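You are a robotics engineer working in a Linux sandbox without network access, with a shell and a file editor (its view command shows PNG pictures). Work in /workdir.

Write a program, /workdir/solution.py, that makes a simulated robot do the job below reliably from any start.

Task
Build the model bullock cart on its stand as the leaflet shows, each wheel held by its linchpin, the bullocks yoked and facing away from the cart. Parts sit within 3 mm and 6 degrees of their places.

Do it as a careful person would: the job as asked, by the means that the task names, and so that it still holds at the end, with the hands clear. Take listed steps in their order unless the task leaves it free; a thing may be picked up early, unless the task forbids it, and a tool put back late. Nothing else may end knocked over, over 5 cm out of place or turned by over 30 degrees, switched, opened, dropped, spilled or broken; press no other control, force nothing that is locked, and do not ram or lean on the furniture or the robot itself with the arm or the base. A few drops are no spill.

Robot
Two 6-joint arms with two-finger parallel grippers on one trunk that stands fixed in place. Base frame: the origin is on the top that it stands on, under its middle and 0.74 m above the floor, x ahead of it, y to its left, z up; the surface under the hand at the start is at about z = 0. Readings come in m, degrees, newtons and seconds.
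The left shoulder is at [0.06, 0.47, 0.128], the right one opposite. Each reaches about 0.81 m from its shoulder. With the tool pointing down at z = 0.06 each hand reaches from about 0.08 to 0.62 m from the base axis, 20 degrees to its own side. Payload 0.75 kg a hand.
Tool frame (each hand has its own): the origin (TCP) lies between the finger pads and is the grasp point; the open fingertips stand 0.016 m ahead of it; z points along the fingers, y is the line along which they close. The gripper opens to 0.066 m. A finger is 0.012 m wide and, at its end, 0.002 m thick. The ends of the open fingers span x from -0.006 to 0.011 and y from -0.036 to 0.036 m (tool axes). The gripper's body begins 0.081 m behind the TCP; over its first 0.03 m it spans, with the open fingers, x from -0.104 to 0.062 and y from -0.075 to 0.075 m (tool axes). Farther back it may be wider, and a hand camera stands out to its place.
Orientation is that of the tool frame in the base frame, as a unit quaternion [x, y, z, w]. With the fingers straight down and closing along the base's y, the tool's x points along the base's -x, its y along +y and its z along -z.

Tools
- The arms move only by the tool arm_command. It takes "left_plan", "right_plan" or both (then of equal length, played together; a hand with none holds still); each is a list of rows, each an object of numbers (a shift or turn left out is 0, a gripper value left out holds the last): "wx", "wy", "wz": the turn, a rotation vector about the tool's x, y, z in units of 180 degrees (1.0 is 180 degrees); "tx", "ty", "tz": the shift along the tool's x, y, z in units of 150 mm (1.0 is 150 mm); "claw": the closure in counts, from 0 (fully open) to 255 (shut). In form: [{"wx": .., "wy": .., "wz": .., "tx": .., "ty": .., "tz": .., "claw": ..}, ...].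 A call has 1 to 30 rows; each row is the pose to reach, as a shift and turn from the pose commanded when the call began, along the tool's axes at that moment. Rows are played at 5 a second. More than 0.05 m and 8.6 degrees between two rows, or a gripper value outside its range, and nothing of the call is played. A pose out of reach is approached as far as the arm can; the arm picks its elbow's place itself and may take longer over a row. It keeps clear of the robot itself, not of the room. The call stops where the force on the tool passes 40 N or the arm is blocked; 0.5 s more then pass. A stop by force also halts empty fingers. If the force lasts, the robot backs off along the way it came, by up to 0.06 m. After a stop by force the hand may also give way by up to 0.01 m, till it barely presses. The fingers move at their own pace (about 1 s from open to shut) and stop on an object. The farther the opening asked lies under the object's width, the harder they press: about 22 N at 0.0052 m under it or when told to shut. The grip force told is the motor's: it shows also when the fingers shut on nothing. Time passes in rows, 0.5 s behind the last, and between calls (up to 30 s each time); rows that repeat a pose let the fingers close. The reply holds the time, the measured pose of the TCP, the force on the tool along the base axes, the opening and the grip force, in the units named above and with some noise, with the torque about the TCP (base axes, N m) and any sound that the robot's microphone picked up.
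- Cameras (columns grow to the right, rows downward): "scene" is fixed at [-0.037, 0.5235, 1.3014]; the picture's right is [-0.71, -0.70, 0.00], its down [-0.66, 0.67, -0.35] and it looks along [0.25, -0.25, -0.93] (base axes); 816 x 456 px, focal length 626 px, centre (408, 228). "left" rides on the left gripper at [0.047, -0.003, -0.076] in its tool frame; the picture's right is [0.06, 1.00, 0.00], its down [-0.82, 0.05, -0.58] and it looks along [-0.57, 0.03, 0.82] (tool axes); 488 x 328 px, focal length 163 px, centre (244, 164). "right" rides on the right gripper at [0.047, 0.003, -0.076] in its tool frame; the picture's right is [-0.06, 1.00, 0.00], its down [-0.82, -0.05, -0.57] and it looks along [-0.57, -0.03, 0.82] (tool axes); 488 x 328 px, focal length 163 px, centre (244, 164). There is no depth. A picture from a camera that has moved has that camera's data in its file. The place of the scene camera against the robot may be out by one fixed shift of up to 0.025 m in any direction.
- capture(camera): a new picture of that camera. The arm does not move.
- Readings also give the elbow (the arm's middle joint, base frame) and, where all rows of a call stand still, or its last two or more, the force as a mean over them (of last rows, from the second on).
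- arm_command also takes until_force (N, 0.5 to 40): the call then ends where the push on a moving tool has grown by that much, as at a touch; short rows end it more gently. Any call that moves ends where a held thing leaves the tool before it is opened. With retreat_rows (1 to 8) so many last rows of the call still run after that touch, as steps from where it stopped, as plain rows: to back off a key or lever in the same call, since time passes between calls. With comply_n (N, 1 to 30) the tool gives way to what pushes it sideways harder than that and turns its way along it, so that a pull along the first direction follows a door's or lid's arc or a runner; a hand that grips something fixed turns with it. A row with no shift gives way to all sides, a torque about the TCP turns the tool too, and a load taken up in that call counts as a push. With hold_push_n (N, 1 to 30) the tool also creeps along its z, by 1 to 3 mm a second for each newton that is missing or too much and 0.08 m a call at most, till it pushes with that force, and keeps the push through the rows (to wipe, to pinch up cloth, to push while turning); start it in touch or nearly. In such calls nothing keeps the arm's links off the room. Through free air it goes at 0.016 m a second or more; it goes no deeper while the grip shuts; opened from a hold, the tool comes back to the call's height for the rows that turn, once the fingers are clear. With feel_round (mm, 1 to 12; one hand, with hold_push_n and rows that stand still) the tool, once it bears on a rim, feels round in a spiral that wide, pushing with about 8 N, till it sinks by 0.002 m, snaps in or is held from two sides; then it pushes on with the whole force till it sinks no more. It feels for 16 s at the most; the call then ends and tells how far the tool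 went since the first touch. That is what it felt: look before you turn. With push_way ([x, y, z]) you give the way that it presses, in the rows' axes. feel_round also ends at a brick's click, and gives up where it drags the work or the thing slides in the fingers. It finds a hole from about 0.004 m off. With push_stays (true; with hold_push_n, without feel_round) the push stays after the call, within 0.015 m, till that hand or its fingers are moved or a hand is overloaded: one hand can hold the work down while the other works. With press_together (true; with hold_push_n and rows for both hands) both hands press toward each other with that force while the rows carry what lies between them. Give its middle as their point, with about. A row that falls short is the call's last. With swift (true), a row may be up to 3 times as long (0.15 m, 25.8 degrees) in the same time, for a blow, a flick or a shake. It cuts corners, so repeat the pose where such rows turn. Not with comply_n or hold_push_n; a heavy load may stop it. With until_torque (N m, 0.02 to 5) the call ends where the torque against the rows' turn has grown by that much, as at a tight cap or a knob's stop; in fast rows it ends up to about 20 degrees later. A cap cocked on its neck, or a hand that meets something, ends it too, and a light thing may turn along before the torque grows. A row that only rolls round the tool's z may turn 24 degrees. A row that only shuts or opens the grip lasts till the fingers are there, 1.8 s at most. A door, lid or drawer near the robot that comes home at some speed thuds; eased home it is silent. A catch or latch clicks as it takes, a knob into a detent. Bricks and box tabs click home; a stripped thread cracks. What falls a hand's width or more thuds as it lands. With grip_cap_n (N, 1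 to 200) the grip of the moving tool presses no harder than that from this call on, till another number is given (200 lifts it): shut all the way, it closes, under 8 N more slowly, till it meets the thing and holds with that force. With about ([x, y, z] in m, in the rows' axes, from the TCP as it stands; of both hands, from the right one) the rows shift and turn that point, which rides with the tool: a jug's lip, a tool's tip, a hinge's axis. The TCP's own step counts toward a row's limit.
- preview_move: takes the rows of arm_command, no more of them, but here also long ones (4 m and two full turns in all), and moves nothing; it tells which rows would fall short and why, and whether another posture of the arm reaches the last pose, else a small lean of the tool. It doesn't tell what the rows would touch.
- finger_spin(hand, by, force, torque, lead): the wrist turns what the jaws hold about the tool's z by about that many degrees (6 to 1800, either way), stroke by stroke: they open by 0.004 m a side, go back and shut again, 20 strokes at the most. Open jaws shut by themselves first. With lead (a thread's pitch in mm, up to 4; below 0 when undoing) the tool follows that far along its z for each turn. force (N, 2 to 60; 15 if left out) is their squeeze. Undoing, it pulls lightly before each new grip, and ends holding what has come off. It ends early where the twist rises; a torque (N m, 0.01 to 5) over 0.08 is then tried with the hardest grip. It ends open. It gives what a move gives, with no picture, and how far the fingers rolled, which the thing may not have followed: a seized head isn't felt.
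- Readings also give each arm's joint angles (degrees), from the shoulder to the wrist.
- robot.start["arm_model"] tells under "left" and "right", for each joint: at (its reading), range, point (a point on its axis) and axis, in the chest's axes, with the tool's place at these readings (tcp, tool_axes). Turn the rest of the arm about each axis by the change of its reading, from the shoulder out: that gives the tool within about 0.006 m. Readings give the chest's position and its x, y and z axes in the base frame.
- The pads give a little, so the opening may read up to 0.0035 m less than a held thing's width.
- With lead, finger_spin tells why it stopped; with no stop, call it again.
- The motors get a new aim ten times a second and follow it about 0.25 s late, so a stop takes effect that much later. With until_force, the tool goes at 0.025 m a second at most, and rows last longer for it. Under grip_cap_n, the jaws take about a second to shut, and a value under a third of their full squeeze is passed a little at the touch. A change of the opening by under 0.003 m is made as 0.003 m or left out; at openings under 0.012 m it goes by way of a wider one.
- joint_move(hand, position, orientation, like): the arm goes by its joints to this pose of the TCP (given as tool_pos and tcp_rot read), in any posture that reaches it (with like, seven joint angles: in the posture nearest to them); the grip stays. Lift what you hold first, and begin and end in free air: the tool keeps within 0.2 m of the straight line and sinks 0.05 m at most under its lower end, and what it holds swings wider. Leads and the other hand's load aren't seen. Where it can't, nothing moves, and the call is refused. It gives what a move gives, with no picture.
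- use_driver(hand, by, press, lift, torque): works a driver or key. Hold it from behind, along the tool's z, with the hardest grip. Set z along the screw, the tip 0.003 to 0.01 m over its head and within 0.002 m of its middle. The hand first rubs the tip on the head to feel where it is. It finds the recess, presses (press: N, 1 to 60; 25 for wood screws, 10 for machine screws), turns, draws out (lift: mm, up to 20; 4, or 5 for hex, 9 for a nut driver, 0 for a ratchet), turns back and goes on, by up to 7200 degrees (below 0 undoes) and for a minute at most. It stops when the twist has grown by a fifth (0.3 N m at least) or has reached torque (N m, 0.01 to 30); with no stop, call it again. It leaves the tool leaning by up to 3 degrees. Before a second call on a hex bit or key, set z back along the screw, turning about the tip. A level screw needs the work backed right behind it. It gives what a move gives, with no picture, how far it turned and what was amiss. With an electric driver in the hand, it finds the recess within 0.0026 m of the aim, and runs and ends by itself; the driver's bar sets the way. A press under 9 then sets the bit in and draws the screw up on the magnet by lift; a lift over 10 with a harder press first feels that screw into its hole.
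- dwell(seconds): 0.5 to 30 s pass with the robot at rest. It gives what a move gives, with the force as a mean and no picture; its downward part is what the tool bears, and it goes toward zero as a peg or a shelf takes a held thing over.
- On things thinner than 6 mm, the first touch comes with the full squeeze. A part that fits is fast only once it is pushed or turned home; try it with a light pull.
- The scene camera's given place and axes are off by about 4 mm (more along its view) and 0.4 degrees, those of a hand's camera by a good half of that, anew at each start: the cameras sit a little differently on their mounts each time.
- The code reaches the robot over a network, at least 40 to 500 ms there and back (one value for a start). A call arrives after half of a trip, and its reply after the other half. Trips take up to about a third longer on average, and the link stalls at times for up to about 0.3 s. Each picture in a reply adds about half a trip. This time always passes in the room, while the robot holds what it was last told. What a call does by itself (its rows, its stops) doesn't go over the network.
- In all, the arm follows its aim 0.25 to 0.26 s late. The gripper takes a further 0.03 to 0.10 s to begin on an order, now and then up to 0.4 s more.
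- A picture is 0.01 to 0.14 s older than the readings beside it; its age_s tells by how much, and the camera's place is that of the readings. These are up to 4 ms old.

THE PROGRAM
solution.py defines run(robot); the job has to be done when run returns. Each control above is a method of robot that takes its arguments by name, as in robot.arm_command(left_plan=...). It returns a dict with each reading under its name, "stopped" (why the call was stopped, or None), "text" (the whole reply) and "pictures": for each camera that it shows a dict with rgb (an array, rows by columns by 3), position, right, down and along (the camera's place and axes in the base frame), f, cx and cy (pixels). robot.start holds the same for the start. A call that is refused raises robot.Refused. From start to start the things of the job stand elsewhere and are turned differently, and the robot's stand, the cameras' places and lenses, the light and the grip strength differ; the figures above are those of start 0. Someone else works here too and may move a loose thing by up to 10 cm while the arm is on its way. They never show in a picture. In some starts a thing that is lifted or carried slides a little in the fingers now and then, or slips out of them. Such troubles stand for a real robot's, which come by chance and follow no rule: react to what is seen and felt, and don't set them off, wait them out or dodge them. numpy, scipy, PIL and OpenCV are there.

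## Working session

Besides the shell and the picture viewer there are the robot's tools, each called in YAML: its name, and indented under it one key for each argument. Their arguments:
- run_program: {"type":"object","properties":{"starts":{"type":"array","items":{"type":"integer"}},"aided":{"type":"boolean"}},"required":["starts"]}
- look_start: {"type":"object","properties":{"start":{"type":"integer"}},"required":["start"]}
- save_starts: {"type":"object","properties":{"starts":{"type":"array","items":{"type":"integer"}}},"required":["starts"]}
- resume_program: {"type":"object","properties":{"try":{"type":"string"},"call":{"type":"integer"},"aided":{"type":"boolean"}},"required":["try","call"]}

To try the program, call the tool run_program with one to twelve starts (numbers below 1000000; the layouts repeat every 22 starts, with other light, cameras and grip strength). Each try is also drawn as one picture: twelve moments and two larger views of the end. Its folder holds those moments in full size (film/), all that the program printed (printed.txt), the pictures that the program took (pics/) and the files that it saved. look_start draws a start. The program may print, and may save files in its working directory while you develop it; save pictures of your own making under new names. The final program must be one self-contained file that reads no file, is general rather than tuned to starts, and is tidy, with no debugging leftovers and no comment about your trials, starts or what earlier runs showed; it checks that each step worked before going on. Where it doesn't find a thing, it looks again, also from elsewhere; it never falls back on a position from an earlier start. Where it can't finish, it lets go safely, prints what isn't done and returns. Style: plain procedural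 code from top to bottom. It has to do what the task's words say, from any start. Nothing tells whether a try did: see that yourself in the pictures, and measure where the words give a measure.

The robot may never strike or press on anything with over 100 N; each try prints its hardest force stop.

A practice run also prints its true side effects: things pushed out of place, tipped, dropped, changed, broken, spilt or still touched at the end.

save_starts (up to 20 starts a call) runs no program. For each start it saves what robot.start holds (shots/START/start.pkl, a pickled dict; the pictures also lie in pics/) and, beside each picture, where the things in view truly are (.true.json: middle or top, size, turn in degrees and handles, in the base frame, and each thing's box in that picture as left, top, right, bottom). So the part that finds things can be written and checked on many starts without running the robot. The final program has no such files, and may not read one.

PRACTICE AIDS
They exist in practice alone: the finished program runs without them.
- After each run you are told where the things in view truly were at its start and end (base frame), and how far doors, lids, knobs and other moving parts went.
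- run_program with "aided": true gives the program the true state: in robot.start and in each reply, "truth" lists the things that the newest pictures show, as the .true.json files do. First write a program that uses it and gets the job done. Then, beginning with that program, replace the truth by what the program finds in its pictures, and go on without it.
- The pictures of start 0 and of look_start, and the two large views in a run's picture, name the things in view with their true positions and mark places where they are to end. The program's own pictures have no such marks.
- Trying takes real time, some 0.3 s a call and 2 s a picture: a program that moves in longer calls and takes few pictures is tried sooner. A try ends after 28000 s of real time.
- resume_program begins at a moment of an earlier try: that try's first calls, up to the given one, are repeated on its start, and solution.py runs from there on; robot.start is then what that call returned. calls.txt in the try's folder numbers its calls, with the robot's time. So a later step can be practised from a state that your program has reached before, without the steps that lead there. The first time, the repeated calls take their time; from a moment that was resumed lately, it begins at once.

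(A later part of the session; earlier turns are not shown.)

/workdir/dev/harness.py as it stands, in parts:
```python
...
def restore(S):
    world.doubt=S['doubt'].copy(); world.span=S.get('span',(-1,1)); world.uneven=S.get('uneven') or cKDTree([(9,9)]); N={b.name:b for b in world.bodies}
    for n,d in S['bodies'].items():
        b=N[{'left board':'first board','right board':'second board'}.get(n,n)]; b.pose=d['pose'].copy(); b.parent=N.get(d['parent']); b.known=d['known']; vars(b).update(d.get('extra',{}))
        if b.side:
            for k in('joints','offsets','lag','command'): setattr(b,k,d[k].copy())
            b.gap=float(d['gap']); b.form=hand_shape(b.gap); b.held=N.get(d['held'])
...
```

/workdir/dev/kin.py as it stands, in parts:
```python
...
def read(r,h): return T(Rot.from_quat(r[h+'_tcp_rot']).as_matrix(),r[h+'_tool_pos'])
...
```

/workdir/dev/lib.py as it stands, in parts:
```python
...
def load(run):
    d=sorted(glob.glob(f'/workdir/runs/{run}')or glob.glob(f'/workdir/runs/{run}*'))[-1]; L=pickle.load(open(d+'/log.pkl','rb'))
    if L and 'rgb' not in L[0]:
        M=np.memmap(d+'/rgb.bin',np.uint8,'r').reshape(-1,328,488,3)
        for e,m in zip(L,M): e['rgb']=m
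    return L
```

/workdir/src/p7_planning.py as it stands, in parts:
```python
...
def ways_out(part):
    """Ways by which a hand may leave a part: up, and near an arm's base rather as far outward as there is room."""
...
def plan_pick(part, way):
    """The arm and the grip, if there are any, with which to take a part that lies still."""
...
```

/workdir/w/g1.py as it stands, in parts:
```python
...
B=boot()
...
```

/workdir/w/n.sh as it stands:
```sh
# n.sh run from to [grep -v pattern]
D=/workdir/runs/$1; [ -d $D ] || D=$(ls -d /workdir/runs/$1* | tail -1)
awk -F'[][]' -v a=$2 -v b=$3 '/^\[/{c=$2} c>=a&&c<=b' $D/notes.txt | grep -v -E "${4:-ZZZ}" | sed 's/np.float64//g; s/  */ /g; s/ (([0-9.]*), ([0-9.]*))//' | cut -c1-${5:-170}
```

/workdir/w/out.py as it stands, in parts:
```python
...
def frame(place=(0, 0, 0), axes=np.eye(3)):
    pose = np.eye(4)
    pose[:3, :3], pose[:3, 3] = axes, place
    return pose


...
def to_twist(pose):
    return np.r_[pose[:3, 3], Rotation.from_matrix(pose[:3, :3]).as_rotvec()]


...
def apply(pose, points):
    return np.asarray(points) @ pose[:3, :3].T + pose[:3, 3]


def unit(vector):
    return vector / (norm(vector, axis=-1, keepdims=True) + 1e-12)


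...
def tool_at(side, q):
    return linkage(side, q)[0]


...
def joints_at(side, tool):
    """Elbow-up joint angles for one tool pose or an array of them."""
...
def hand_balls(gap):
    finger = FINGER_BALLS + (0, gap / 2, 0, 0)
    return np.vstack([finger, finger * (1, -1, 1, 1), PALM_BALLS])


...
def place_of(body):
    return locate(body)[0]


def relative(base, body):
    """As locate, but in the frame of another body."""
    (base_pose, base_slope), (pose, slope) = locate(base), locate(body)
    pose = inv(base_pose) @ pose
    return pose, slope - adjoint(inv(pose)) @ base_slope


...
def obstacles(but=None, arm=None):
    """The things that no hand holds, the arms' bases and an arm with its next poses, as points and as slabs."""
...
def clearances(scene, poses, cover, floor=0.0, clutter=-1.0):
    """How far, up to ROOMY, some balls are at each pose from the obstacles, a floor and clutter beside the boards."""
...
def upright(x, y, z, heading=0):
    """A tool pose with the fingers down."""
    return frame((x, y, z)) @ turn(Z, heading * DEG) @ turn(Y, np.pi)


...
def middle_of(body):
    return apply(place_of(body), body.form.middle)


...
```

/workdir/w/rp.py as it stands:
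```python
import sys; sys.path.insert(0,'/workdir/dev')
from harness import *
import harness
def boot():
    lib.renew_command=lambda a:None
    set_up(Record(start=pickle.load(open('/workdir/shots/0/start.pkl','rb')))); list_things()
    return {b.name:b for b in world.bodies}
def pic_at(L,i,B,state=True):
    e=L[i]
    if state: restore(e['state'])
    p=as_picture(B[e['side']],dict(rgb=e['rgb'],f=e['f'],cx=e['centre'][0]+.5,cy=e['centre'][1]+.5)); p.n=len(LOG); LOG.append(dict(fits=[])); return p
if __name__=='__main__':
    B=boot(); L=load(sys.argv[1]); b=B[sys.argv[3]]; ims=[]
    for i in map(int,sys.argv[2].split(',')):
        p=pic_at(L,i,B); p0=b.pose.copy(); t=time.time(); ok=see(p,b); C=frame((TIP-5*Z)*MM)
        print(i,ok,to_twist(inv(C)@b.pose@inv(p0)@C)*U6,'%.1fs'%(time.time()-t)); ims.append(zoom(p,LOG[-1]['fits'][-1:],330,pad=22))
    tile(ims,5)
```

```bash
cd /workdir; export OMP_NUM_THREADS=1; cat > w/g4.py <<'E'
import sys,re; sys.path.insert(0,'/workdir/w')
import g1
from g1 import *
harness.OUT=open('/dev/null','w')
def plan_note(*a):
    if a[0]=='plan': P.append('w%g c%.1f f%d tilt%.0f'%(a[4],a[7],a[8],np.degrees(np.arccos(-a[9][2]))))
lib.note=plan_note
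for run in sys.argv[2:]:
    cp=re.search(r'CHECKPOINT (\d+) right wheel done',open(f'runs/{run}/notes.txt').read()).group(1); out=[]
    for d in map(float,sys.argv[1].split(',')):
        restore(pickle.load(open(f'runs/{run}/cp{cp}.pkl','rb')))
        b=min((B['left linchpin'],B['right linchpin']),key=lambda b:norm(middle_of(b)[:2]-(.06,.47)))
        bd=max(world.landmarks[1:],key=lambda m:middle_of(m)[1]); 
        for p in world.parts+[bd]:
            if p is bd or (not p.parent and (abs(relative(bd,p)[0][:2,3])<.13).all()): p.pose=frame(d*MM*X)@p.pose
        P=[]; g1.LOGS=[]
        for w in ways_out(b):
            if plan_pick(b,w)[0]: break
        out.append(P[-1] if P else 'NONE')
    a=world.arms[0]; q=joints_at('left',upright(.19,.47,.02)); off=(tool_at('left',q-a.offsets)[0,3]-.19)/MM
    print(run[-2:],'r%.0f'%(norm(middle_of(b)[:2]-(.06,.47))/MM),'ax %.0f'%np.degrees(np.arccos(place_of(b)[:3,2]@unit((middle_of(b)-SHOULDER['left'])*(1,1,0)))),'off%+.0f'%off,' | '.join(out),flush=True)
E
python3 w/g4.py 0,14,22 101_start53 101_start54 101_start55 101_start57 101_start63 101_start64 101_start69 101_start72 097_start87 097_start49 097_start46 097_start48
```

```text
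53 r133 ax 128 off-8 NONE | w37 c16.1 f2 tilt39 | w37 c14.4 f2 tilt41
54 r136 ax 75 off-1 w37 c11.3 f2 tilt13 | w37 c10.1 f2 tilt15 | w37 c10.0 f2 tilt30
55 r146 ax 147 off-9 w11.5 c14.0 f2 tilt31 | w11.5 c12.2 f2 tilt25 | w37 c11.4 f2 tilt39
57 r135 ax 90 off-1 w37 c13.2 f2 tilt9 | w37 c11.0 f2 tilt12 | w37 c10.5 f2 tilt16
63 r137 ax 116 off+4 w37 c10.2 f2 tilt25 | w37 c9.9 f1 tilt30 | w37 c9.8 f1 tilt30
64 r126 ax 121 off-2 NONE | w37 c12.6 f2 tilt33 | w37 c12.7 f2 tilt33
69 r132 ax 80 off+2 w37 c11.0 f2 tilt17 | w37 c9.9 f1 tilt30 | w37 c9.8 f1 tilt30
72 r148 ax 86 off-8 w37 c17.0 f2 tilt9 | w11.5 c7.0 f1 tilt27 | w11.5 c7.2 f1 tilt35
87 r142 ax 105 off-9 NONE | w37 c11.4 f2 tilt21 | w37 c10.4 f2 tilt26
49 r137 ax 74 off-12 w37 c12.8 f2 tilt21 | w11.5 c10.5 f2 tilt37 | w37 c12.2 f2 tilt30
46 r138 ax 83 off-2 w37 c13.3 f2 tilt8 | w37 c10.1 f2 tilt15 | w37 c10.0 f2 tilt15
48 r124 ax 74 off+10 w37 c12.4 f2 tilt15 | w37 c10.1 f2 tilt30 | w11.5 c10.0 f2 tilt24
```

```bash
cd /workdir; export OMP_NUM_THREADS=1; sh w/n.sh 101_start64 217 226 "views" 330; cat > w/g5.py <<'E'
import sys; sys.path.insert(0,'/workdir/w')
from rp import *
B=boot(); L=load('101_start64'); i=[k for k,e in enumerate(L) if 219<=e['call']<=222]; print(i)
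restore(L[i[-1]]['state']); a=world.arms[0]; b=B['left linchpin']; T=place_of(a); print(a.joints/DEG, apply(T,FINGERTIPS)/MM, middle_of(b)/MM, a.gap, T[:3,:3])
w=ways_out(b)[0]; print(w); cover=hand_balls(a.gap)
for s in (0,.3,.5,.65,.8):
    P=frame(-w*s)@T; c=clearances(obstacles(),P,cover); k=c.argmin(); print(s,c[k]/MM,cover[k]/MM,apply(P,cover[k,:3])/MM, 'palm',c[-len(PALM_BALLS):].min()/MM)
cv2.imwrite('w/a.png',cv2.resize(np.array(L[i[-1]]['rgb'])[...,::-1],None,fx=1.6,fy=1.6))
E
python3 w/g5.py; sed -n 222,225p runs/101_start64/calls.txt
```

```text
[217] plan left linchpin left w 5.50 [ 0.69 -0.66 0.31] 86 10.15 2 [-0.71 -0.12 -0.7 ]
[220] pic81 l left linchpin n82 s0.87 m0.74 e2.7 x22 WIDE 
[221] settle 0 0.63 [-0.09 -0.21 -0.02 0. 0.15 -0.1 ] [ 1. 1. 1. 1. -1. 1.]
[222] pic82 l left linchpin n73 s0.85 m0.77 e2.6 x1 
[223] !! arm_command stopped in row 10 (left hand): the force on the tool passed its limit at 60 N (the readings are from after the stop); the commanded pose is now the measured one t: 449.1 left joints allow a turn about the tool's z of: [100.0, -250.0] stops so far: 1, the hardest at 60 N stopped in row 10 (left hand): the for
[225] the left arm was stopped near its goal
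[225] CHECKPOINT 225 left linchpin real 1705
[81, 82]
[-1.16 12.75 42.32 -8.52 85.86 72.34] [[189.97 446.53  25.48]] [178.49 454.13   4.01] 0.012 [[-0.23  0.59 -0.78]
 [ 0.96  0.28 -0.07]
 [ 0.17 -0.76 -0.63]]
[ 0.02 -0.    0.03]
0 -5.59466352514708 [-25.  78. -74.  10.] [312.   447.46  17.6 ] palm -5.59466352514708
0.3 -13.996601415411499 [-25.  78. -74.  10.] [307.42 448.07   9.2 ] palm -13.996601415411499
0.5 -16.98861401164123 [-10.  78. -74.  10.] [300.89 462.84   6.2 ] palm -16.98861401164123
0.65 -16.039340225411177 [ 20.  78. -74.  10.] [291.67 491.87   7.18] palm -16.039340225411177
0.8 -16.30947199077701 [-10.   78.  -88.5  10. ] [307.55 464.53   6.9 ] palm -16.30947199077701
222 446.3 s capture
223 449.1 s arm_command
224 450.1 s joint_move
225 452.6 s arm_command
```

View /workdir/w/a.png

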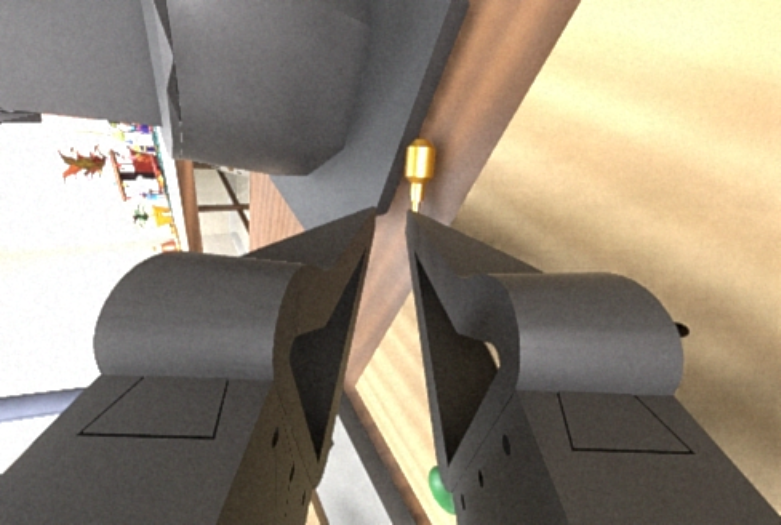

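```bash
cd /workdir; export OMP_NUM_THREADS=1; cat > w/g5.py <<'E'
import sys; sys.path.insert(0,'/workdir/w')
from rp import *
L=load('101_start64')
for i in (79,80,81,82):
    p=[L[k]['state']['bodies']['left linchpin']['pose'] for k in (i,i+1)]; print(i,L[i]['call'],to_twist(inv(p[0])@p[1])*U6,p[1][:3,2])
E
python3 w/g5.py; sed -n 186,272p src/p3_edges.py; sed -n 95,141p src/p4_filter.py
```

```text
79 192 [-0.  0.  0.  0. -0.  0.] [-0.43  0.9  -0.03]
80 194 [-5.65 17.06 21.24  9.13 -2.05  0.8 ] [-0.39  0.9  -0.19]
81 220 [ -6.46 -17.12  17.36  -8.01   2.76   2.64] [-0.44  0.9  -0.05]
82 222 [-0.3   0.77 -0.14  0.22  0.33  3.51] [-0.45  0.89 -0.06]
    step = len(edges.uv) // count + 1
    return Record(**{name: column[::step] for name, column in vars(edges).items()})


def rough_fits(picture, form, pose, doubt, blockers):
    """A few poses within the doubt that suit the picture, from a search that narrows step by step."""
    carry, chance = adjoint(frame(-form.middle)), np.random.default_rng(0)
    root = np.linalg.cholesky(carry @ doubt @ carry.T + 1e-14 * np.eye(6))
    first = outline(picture, form, pose, blockers)
    to_pixels = first.slope @ inv(carry) @ root
    wide = np.percentile(norm(to_pixels, axis=1), 75)
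    leaders, size = [np.zeros(6)], 1.15
    for stage in range(int(np.clip(np.log2(wide + 0.1) + 2, 2, 6))):
        blur, found = int(np.clip(size * wide / 5, 1, 5)), []
        for leader in leaders:
            start = motions(pose, form.middle, leader[None] @ root.T)[0]
            edges = outline(picture, form, start @ pose, blockers) if stage else first
            if len(edges.uv) < 8:
                continue
            share, edges = min(edges.weight.sum() / first.weight.sum(), 1.25), thinned(edges, 110)
            tries = leader + chance.normal(size=(240 if stage else 1500, 6)) * size
            for _ in range(2):
                moves = motions(pose, form.middle, tries @ root.T) @ inv(start)
                score = 70 * share * (merits(picture, edges, moves, blur) - CHANCE_MERIT) - 0.5 * (tries**2).sum(1)
                order = np.argsort(-score)[:len(tries) // 20]
                found += zip(score[order], tries[order])
                tries = np.repeat(tries[order], 12, 0) + chance.normal(size=(12 * len(order), 6)) * size * 0.35
        leaders = []
        for _, candidate in sorted(found, key=lambda pair: -pair[0]):
            if all(np.std(to_pixels @ (candidate - other)) > max(0.35 * size * wide, 1) for other in leaders):
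                leaders.append(candidate)
            if len(leaders) >= (5 if size * wide > 4 else 3):
                break
        size *= 0.5
    return [move @ pose for move in motions(pose, form.middle, np.reshape(leaders, (-1, 6)) @ root.T)]


def match_edges(picture, edges, reach):
    """For each edge point, how far off the picture's edge is and how far that can be trusted."""
    offsets = np.arange(-reach - 1, reach + 1.01, 0.25)
    image = cv2.LUT(picture.rgb, TO_LIGHT)
    light = sum(read_at(image, across(edges, offsets, aside)) for aside in (-1, 0, 1)) / 3
    change = norm((light[:, 4:] - light[:, :-4]) * 116 * (light.mean(1, keepdims=True) + 0.004) ** -0.55, axis=2)
    offsets, before, here, after = offsets[3:-3], change[:, :-2], change[:, 1:-1], change[:, 2:]
    colour = 0.4 + 0.6 * paint_merit(picture, edges, across(edges, offsets))
    peaks = (here >= before) & (here > after)
    merit = peaks * np.minimum(here, 25) ** 0.7 * colour * np.exp(-((offsets / reach) ** 2))
    at = np.arange(len(merit)), merit.argmax(1)
    bend = np.minimum(before[at] - 2 * here[at] + after[at], -1e-6)
    trust = np.clip((here[at] - 3) / 9, 0, 1) * (merit[at] > 0)
    return offsets[at[1]] + 0.125 * (before[at] - after[at]) / bend, trust, colour[at]


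def crowded(edges):
    """Edge points with a second edge so close beside them that the two blur into one."""
    i, j = cKDTree(edges.uv).query_pairs(3, output_type="ndarray").T
    apart = abs(((edges.uv[i] - edges.uv[j]) * edges.normal[i]).sum(1))
    twin = (abs((edges.normal[i] * edges.normal[j]).sum(1)) > 0.93) & (apart > 0.5) & (apart < 2.3)
    return np.isin(np.arange(len(edges.uv)), np.r_[i[twin], j[twin]])


def fine_fit(picture, form, pose, expected, doubt, blockers):
    """Least-squares fit of the edges: the pose, its normal equations and how well it is borne out."""
    prior = np.diag(np.full(7, 1 / 0.25**2))
    prior[:6, :6] = inv(doubt + 1e-14 * np.eye(6))
    for reach in (3.5, 2.2, 1.5):
        edges = outline(picture, form, pose, blockers)
        if len(edges.uv) < 12:
            return None
        error, trust, colour = match_edges(picture, edges, reach)
        base = trust * colour * np.where(crowded(edges), 0.3, 2) * np.where(edges.rim, 1, 0.5)
        # The seventh unknown is how much fatter the outline looks than it is.
        slope, step = np.c_[edges.slope, edges.rim], np.zeros(7)
        pull = prior @ np.r_[to_twist(inv(expected) @ pose), 0]
        for scale in np.array([2, 1.4, 1, 1]) * reach / 3.2:
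            weighted = slope.T * base / (1 + ((error - slope @ step) / scale) ** 2) ** 2
            step = np.linalg.solve(weighted @ slope + prior, weighted @ error - pull)
        anchor, pose = pose, pose @ from_twist(step[:6])
    matrix, vector = weighted @ slope, weighted @ error
    share = matrix[:6, 6] / (matrix[6, 6] + prior[6, 6])
    edges.good = (trust > 0.25) & (abs(error - slope @ step) < 0.8)
    colour = paint_merit(picture, edges, edges.uv[:, None])[:, 0]
    close = np.minimum(2 * trust, 1) / (1 + ((error - slope @ step) / 0.7) ** 4)
    return Record(pose=pose, anchor=anchor, edges=edges, count=int(edges.good.sum()),
                  matrix=matrix[:6, :6] - np.outer(share, matrix[6, :6]), vector=vector[:6] - share * vector[6],
                  support=np.average(edges.good, weights=edges.weight),
                  merit=np.average(0.4 * close + 0.4 * close * colour + 0.2 * colour, weights=edges.weight))
def take_fit(picture, body, fit):
    """Takes a fit into the filter, trusting it no further than the model and the lens allow."""
    middle = fit.edges.points.mean(0)
    distance = norm(middle) / MM
    sight = frame(middle, Rotation.align_vectors([middle], [Z])[0].as_matrix())
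    carry = adjoint(inv(fit.anchor) @ sight)
    floor = carry @ spread(distance * np.array([6e-4, 6e-4, 2e-3]), 0.08) @ carry.T
    weight = 1 / (1 + fit.count / 300)
    soften = inv(np.eye(6) + weight * fit.matrix @ floor) * weight

    def measure():
        pose, slope = relative(picture.arm.camera, body)
        return to_twist(inv(fit.anchor) @ pose), slope

    blend(measure, soften @ fit.matrix, soften @ fit.vector)


def blockers_in(picture, but):
    """The shapes, with their poses in the camera's frame, that may hide the body but."""
    view = inv(place_of(picture.arm.camera))
    return [(body.form, view @ place_of(body)) for body in world.bodies
            if body.form and body.known and body is not but]


def best_fit(picture, form, expected, doubt, blockers):
    """The best fit of a shape within a doubt, or None if too little of it would be in view."""
    edges = outline(picture, form, expected, blockers)
    if len(edges.uv) < 10:
        return None
    picture = dulled(picture) if form is PIN else picture
    wide = np.percentile(((edges.slope @ doubt) * edges.slope).sum(1), 90) ** 0.5
    starts = [expected] * int(wide < 3) + (rough_fits(picture, form, expected, doubt, blockers) if wide > 0.8 else [])
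    fits = [fit for fit in (fine_fit(picture, form, start, expected, doubt, blockers) for start in starts) if fit]
    for fit in fits:
        off = to_twist(inv(expected @ frame(form.middle)) @ fit.pose @ frame(form.middle))
        off = adjoint(frame(form.middle)) @ off
        fit.surprise = off @ np.linalg.solve(doubt + spread(0.1, 0.05), off)
        fit.score = (fit.merit - CHANCE_MERIT) * min(fit.edges.weight.sum() / edges.weight.sum(), 1.25)
        fit.score -= fit.surprise / 300
        fit.evidence = (fit.merit - CHANCE_MERIT) * fit.edges.weight.sum() ** 0.5 - 1
    return max(fits, key=lambda fit: fit.score, default=None)


def fit_body(picture, body, extra=0):
    """Fits a body near where the filter expects it, give or take an extra doubt."""
    expected, slope = relative(picture.arm.camera, body)
    return best_fit(picture, body.form, expected, slope @ world.doubt @ slope.T + extra, blockers_in(picture, body))
```

```bash
cd /workdir && wc -l src/* && cp -r src w/src_c13 && cat src/p5_motion.py
```

```text
     6 src/head.txt
   206 src/p1_geometry.py
   117 src/p2_shapes.py
   272 src/p3_edges.py
   141 src/p4_filter.py
   328 src/p5_motion.py
   208 src/p6_looking.py
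   260 src/p6x_search.py
   364 src/p7_planning.py
   314 src/p8_actions.py
    68 src/p8x_pins.py
   187 src/p8y_stuck.py
    85 src/p9_job.py
  2556 total


# ---------------------------------------------------------------- room and reach

# The robot's trunk stops each waist at the side where it stands.
LIMITS = {"left": np.array([[-75, -95, -58, -165, 14, -170], [150, 64, 84, 165, 121, 170]]) * DEG,
          "right": np.array([[-150, -95, -58, -165, 14, -170], [75, 64, 84, 165, 121, 170]]) * DEG}
LEEWAY = 1 * DEG
# By its readings, the robot keeps these balls (x, y, z, radius) on a finger off two points beside the shoulder.
KEEP_OUT = np.array([(-17.4, 16.5, -43.5, 85.4), (19.5, 18.1, -42.6, 83.3), (2.5, 0, 3.1, 86.8)]) * MM
BASE_POINTS = np.array([(34.5, 22.9 * s, -68) for s in SIDES]) * MM
ROOMY, CLUTTER = 25 * MM, 60 * MM


def spare_at_base(arm, readings, gap):
    """For each set of joint readings, how much closer the robot would let the fingers come to the arm's base."""
    tools, finger = tools_at(arm.side, readings), KEEP_OUT + (0, gap / 2, 0, 0)
    both = np.vstack([finger, finger * (1, -1, 1, 1)])
    points = both[:, :3] @ tools[:, :3, :3].swapaxes(1, 2) + tools[:, None, :3, 3] - SHOULDER[arm.side]
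    return (norm(points[:, :, None] - BASE_POINTS, axis=3) - both[:, 3:]).min((1, 2))


def strain(arm, tools, leeway=0.0, gap=20 * MM):
    """A cost for each tool pose that grows near the arm's limits and is infinite beyond them."""
    q = joints_at(arm.side, tools) - arm.offsets
    spare, at_base = np.minimum(q - LIMITS[arm.side][0], LIMITS[arm.side][1] - q), spare_at_base(arm, q, gap)
    cost = 0.6 * np.exp(-np.maximum(spare, 0) / (8 * DEG)).sum(-1) + 0.15 * q[:, 3] ** 2
    cost += 2 * np.logaddexp(0, (4 * MM - at_base) / (2.5 * MM))
    return np.where((spare < -leeway).any(-1) | (at_base < -3 * MM), np.inf, cost)


def moved(pose, cover):
    return np.c_[apply(pose, cover[:, :3]), cover[:, 3]]


def link_balls(side, q):
    """Balls along the upper arm and the forearm."""
    points = linkage(side, q)[1]
    middles = np.vstack([np.linspace(points[1], points[2], 9)[3:], np.linspace(points[2], points[4], 9)])
    return np.c_[middles, np.full(len(middles), 38 * MM)]


def load_balls(arm, gap=None):
    """Balls that cover the hand and what it holds, in the tool's frame."""
    hand = hand_balls(arm.gap if gap is None else gap)
    return np.vstack([hand, moved(arm.held.pose, arm.held.cover)]) if arm.held else hand


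def obstacles(but=None, arm=None):
    """The things that no hand holds, the arms' bases and an arm with its next poses, as points and as slabs."""
    covers = [moved(place_of(body), body.cover) for body in world.things
              if body.known and body is not but and body.parent not in world.arms and body.form is not BOARD]
    covers += [moved(frame(shoulder * (1, 1, 0)), BASE_BALLS) for shoulder in SHOULDER.values()]
    points = [cover[:, :3] for cover in covers]
    if arm:
        links = link_balls(arm.side, arm.joints + arm.offsets)
        shell = surface_points(egg((0, 0, 0), (38, 38, 38)), 15) * MM
        points.append((links[:, None, :3] + shell).reshape(-1, 3))
        points += [apply(tool, load_balls(arm)[:, :3]) for tool in [place_of(arm)] + arm.bound_for]
    return Record(tree=cKDTree(np.vstack(points), balanced_tree=False, compact_nodes=False), floor=0,
                  slabs=[(inv(place_of(mark)), mark.form.solids[0]) for mark in world.landmarks if mark.known])


def clearances(scene, poses, cover, floor=0.0, clutter=-1.0):
    """How far, up to ROOMY, some balls are at each pose from the obstacles, a floor and clutter beside the boards."""
    points = cover[:, :3] @ poses[..., :3, :3].swapaxes(-1, -2) + poses[..., None, :3, 3]
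    apart = scene.tree.query(points, distance_upper_bound=ROOMY + cover[:, 3].max())[0]
    for inward, slab in scene.slabs:
        apart = np.minimum(apart, (apply(inward, points) @ slab.normals.T - slab.offsets).max(-1))
    beside = (points[..., 1] < world.span[0]) | (points[..., 1] > world.span[1])
    height = points[..., 2] - np.maximum(np.where(beside, clutter, -1), floor + scene.floor)
    return np.minimum(np.minimum(apart, height) - cover[:, 3], ROOMY)


def room(scene, poses, cover, floor=0.0):
    """The least clearance at each pose for a move that need not go near anything."""
    return clearances(scene, poses, cover, max(floor, world.floor), CLUTTER).min(-1)


# ---------------------------------------------------------------- moving an arm
# A soft joint droops under its load and trails its command by some slack. It stops at the same
# place again only if it arrives the same way, so fine moves end with a run-up of the joints.

RUN_UP = np.array([1.0, 2.0, 1.6, 1.8, 1.8, 1.8]) * DEG
MOST_LAG = 0.9 * DEG
SHOULDER_ONLY = np.eye(6)[1]
FULL_GAP = 66 * MM


class Trouble(Exception):
    """Anything that goes wrong."""


class Setback(Trouble):
    """A step that did not work out and may be tried again."""


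class Loss(Trouble):
    """A part has fallen out of the fingers."""


class Defeat(Trouble):
    """Something that keeps the job from being finished."""


def softness(arm, q):
    """Each joint's droop and slack in this posture, from the levers of the hand and the elbow."""
    tool, points, directions = linkage(arm.side, q)
    levers = (np.cross(apply(tool, -0.12 * Z) - points, -Z) * directions).sum(1)
    elbow = np.cross(points[2] - points[1], -Z) @ directions[1]
    droop = levers * (0, 1.97, 1.46, 5.3, 2.4, 0) + 1.04 * elbow * SHOULDER_ONLY
    slack = abs(levers) * (0, 1.72, 0.2, 1.2, 0.4, 0) + (0.125, 0.01, 0.34, 0.134, 0.19, 0.18)
    return droop * DEG, slack * DEG


def take_readings(reply):
    for arm in world.arms:
        axes = Rotation.from_quat(reply[arm.side + "_tcp_rot"]).as_matrix()
        joints = joints_at(arm.side, frame(reply[arm.side + "_tool_pos"], axes))
        if abs(joints - arm.joints).max() > 0:
            set_joints(arm, joints)
        arm.gap, arm.push = max(reply[arm.side + "_finger_gap"], 0), reply[arm.side + "_force"][2]
        arm.form = hand_shape(arm.gap)


def plan_for(arm, path, gaps):
    """The argument that takes an arm through some commanded joint angles, with no gap, one gap or one for each."""
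    back = inv(tool_at(arm.side, arm.command))
    twists = [to_twist(back @ tool_at(arm.side, q)) / np.repeat([0.15, np.pi], 3) for q in path]
    rows = [dict(zip(("tx", "ty", "tz", "wx", "wy", "wz"), twist.tolist())) for twist in twists]
    for row, gap in zip(rows, [] if gaps is None else np.broadcast_to(gaps, len(rows))):
        row["claw"] = int(np.clip(round(255 * (1 - gap / FULL_GAP)), 0, 255))
    return {arm.side + "_plan": rows}


def play(arm, corners, gap=None, **options):
    """Commands a row, or more for a long step, for each set of joint angles. Tells whether all were played."""
    path = [q for a, b in zip([arm.command, *corners], corners) for q in steps_between(arm, a, b, 0.04, 7.7 * DEG)]
    for first in range(0, len(path), 30):
        piece = path[first:first + 30]
        try:
            reply = world.robot.arm_command(**plan_for(arm, piece, gap), **options)
        except world.robot.Refused:
            return False
        take_readings(reply)
        arm.command = piece[-1]
        if reply["stopped"] or "out of reach" in reply["text"]:
            renew_command(arm)
            heed_stop(arm, reply["stopped"] or "")
            return False
    return True


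def lose(arm):
    part, arm.held = arm.held, None
    attach(part, None)
    part.known = False


def heed_stop(arm, reason):
    world.knocks += "passed its limit" in reason
    if world.knocks > 5:
        raise Defeat("the arms keep meeting something unseen")
    if arm.held and "left the tool" in reason:
        lose(arm)
        raise Loss("the part has slipped out of the %s hand" % arm.side)


def renew_command(arm):
    """Commands the arm anew, in absolute terms, to about where it is."""
    arm.command = command_for(arm, arm.joints)
    tool = tool_at(arm.side, arm.command)
    with suppress(world.robot.Refused):
        take_readings(world.robot.joint_move(hand=arm.side, position=tool[:3, 3].tolist(),
                                             orientation=Rotation.from_matrix(tool[:3, :3]).as_quat().tolist()))


def readings_for(arm, tool):
    """The joint readings at which the tool truly has this pose."""
    return joints_at(arm.side, tool @ inv(arm.pose)) - arm.offsets


def command_for(arm, readings, ways=0):
    """The command at which the joints stop at these readings when they arrive in these directions."""
    droop, slack = softness(arm, np.reshape(readings, (-1, 6))[-1])
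    return np.asarray(readings) - droop - arm.lag.mean(0) + ways * (slack + (arm.lag[1] - arm.lag[0]) / 2)


def arrival_ways(arm, line):
    """The direction in which each joint is to arrive at the end of a line of readings."""
    usual = np.r_[-np.sign(SHOULDER[arm.side][1]), np.ones(5)]
    return np.where(np.ptp(line, axis=0) == 0, usual, np.sign(line[-1] - line[-2]))


def allowed(arm, lines):
    """Asks the robot whether it would let the hand, as wide open as it is now, run up along some lines."""
    path = list(np.linspace(arm.command, lines[0][0], 6)[1:])
    for line in lines:
        path += list(command_for(arm, [line[0] - arrival_ways(arm, line) * RUN_UP, line[-1]]))
    return "robot's body" not in world.robot.preview_move(**plan_for(arm, path + path[-2::-1], None))["text"]


def set_gap(arm, gap, rows=4, **options):
    """Works the fingers, with the arm no longer pushing in any direction."""
    play(arm, [command_for(arm, arm.joints)] * rows, gap, **options)


def tools_along(arm, path):
    return tools_at(arm.side, path + arm.offsets)


def steps_between(arm, start, end, length, angle):
    """Joint angles from start (left out) to end, in tool steps of about this length and angle at most."""
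    tools = tools_along(arm, np.linspace(start, end, 9))
    steps = np.array([to_twist(inv(a) @ b) for a, b in zip(tools, tools[1:])])
    count = 8 * max(norm(steps[:, :3], axis=1).max() / length, norm(steps[:, 3:], axis=1).max() / angle)
    return list(np.linspace(start, end, int(count) + 2)[1:])


def route_is_clear(arm, scene, corners):
    """Whether a path keeps clear; near its ends it may be as tight as they are."""
    if np.isinf(strain(arm, tools_along(arm, corners[1:]), LEEWAY, arm.gap)).any():
        return False
    path = corners[:1] + [q for a, b in zip(corners, corners[1:]) for q in steps_between(arm, a, b, 0.015, 5 * DEG)]
    tools, cover, at_base = tools_along(arm, path), load_balls(arm), spare_at_base(arm, path, arm.gap)
    if at_base.min() < min(at_base[0], at_base[-1], 7 * MM) - 1 * MM:
        return False
    from_ends = norm(tools[:, None, :3, 3] - tools[[0, -1], :3, 3], axis=2)
    for floors in ((), (world.floor, CLUTTER)):
        clear = clearances(scene, tools, cover, *floors).min(-1)
        if (clear < np.minimum((clear[[0, -1]] - 3 * MM + 0.15 * from_ends).min(1), 18 * MM)).any():
            return False
    return room(scene, frame(), np.vstack([link_balls(arm.side, q + arm.offsets) for q in path[1::3]])) > 0


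def travel(arm, tool):
    """Goes to a pose round the obstacles, to within the joints' slack."""
    scene, chance = obstacles(arm=arm.other), world.chance
    here, goal = place_of(arm), readings_for(arm, tool)
    for attempt in range(60):
        corners = [arm.joints]
        for end in (here, tool)[:2 * (attempt > 0)]:
            aside = chance.normal(size=3) * 0.03 * (attempt > 8) - end[:3, 2] * 0.04 * (attempt % 2 == 0)
            corners.append(readings_for(arm, frame(aside + Z * 0.018 * (attempt % 9 + 1)) @ end))
        if attempt > 20:
            corners.insert(2, readings_for(arm, arm.home) + chance.normal(size=6) * 0.15)
        corners = corners[:1] + [np.clip(corner, *LIMITS[arm.side]) for corner in corners[1:]] + [goal]
        if route_is_clear(arm, scene, corners):
            break
    else:
        raise Setback("no clear way for the %s arm" % arm.side)
    arm.lag, arm.run_ups = arm.lag * np.exp(-abs(goal - arm.joints).max() / (25 * DEG)), 0
    path = [arm.command]
    for corner in corners[1:]:
        path += steps_between(arm, path[-1], command_for(arm, corner), 0.03 if arm.held else 0.04, 7.5 * DEG)
        path.append(path[-1])
    if not play(arm, path[1:]):
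        raise Setback("the %s arm was stopped on its way" % arm.side)


def park(arm):
    if norm(place_of(arm)[:3, 3] - arm.home[:3, 3]) > 0.03:
        travel(arm, arm.home)
        renew_command(arm)


def travel_to_any(arm, tools):
    for tool in tools:
        with suppress(Setback):
            travel(arm, tool)
            return True
    return False


def line_between(arm, start, end, step=5 * MM):
    """Joint readings along a straight line of tool poses. Joints that would hardly turn are kept still."""
    twist = to_twist(inv(start) @ end)
    parts = np.linspace(0, 1, int(max(norm(twist[:3]) / step, norm(twist[3:]) / (3 * DEG))) + 2)
    line = np.array([readings_for(arm, start @ from_twist(twist * part)) for part in parts])
    return np.where(np.ptp(line, axis=0) < 0.12 * DEG, line[-1], line)


def follow(arm, line):
    """Moves along a line of readings, taking up the slack of each joint just before it is to turn."""
    ways = np.sign(np.diff(line, axis=0))
    commands = list(command_for(arm, line, np.vstack([ways, ways[-1]])))
    return play(arm, commands + commands[-1:])


def shift(arm, way):
    """Moves the hand straight by a short way in the base frame."""
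    here = place_of(arm)
    return follow(arm, line_between(arm, here, frame(way) @ here))


def dip(arm, tool):
    """The turn of the shoulder alone that lowers the tool by a millimetre."""
    return SHOULDER_ONLY * MM / norm((tool[:3, 3] - SHOULDER[arm.side])[:2])


def off_line(arm, line, points, along, joints=None):
    """How far some points of the hand are from the end of a line, with a weight for the way along it."""
    joints = arm.joints if joints is None else joints
    here, before, end = (apply(tool_at(arm.side, q), points) for q in (joints, line[-2], line[-1]))
    way = unit(end - before)
    return norm(here - end - (1 - along) * way * ((here - end) * way).sum(1, keepdims=True), axis=1).max()


def settle(arm, line, points, along, tolerance, rounds=8):
    """Runs up along a line of readings, and again, until some points of the hand end within the tolerance."""
    still, slack, ways = np.ptp(line, axis=0) == 0, softness(arm, line[-1])[1], arrival_ways(arm, line)
    for attempt in range(rounds):
        shares = [off_line(arm, line, points, along, line[-1] + error) for error in np.diag(arm.joints - line[-1])]
        again = ~still | (np.array(shares) > 0.4 * tolerance)
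        aims = command_for(arm, line, ways)
        aims[2:] -= 0.7 * slack * still
        path = steps_between(arm, arm.command, aims[0] - ways * 2 * slack, 0.015, 6 * DEG)
        path += [aims[0] - ways * RUN_UP * part for part in (1, 1, 0.5)] + list(aims) + [aims[-1]]
        if not play(arm, np.where(again, path, arm.command)):
            raise Setback("the %s arm was stopped near its goal" % arm.side)
        error = np.clip(arm.joints - line[-1], -1.5 * DEG, 1.5 * DEG) * again
        change = error / min(1 + 0.5 * arm.run_ups, 4) * np.where([ways > 0, ways < 0], 1, 0.7)
        arm.lag, arm.run_ups = np.clip(arm.lag + change, -MOST_LAG, MOST_LAG), arm.run_ups + 1
        note("settle", attempt, off_line(arm, line, points, along) / MM, (arm.joints - line[-1]) / DEG, ways * again)
        if off_line(arm, line, points, along) < tolerance * (1 + 0.08 * attempt):
            break
        if attempt > 1 and off_line(arm, line, points, along) > 3.5 * MM:
            raise Setback("something is in the way of the %s hand" % arm.side)
```

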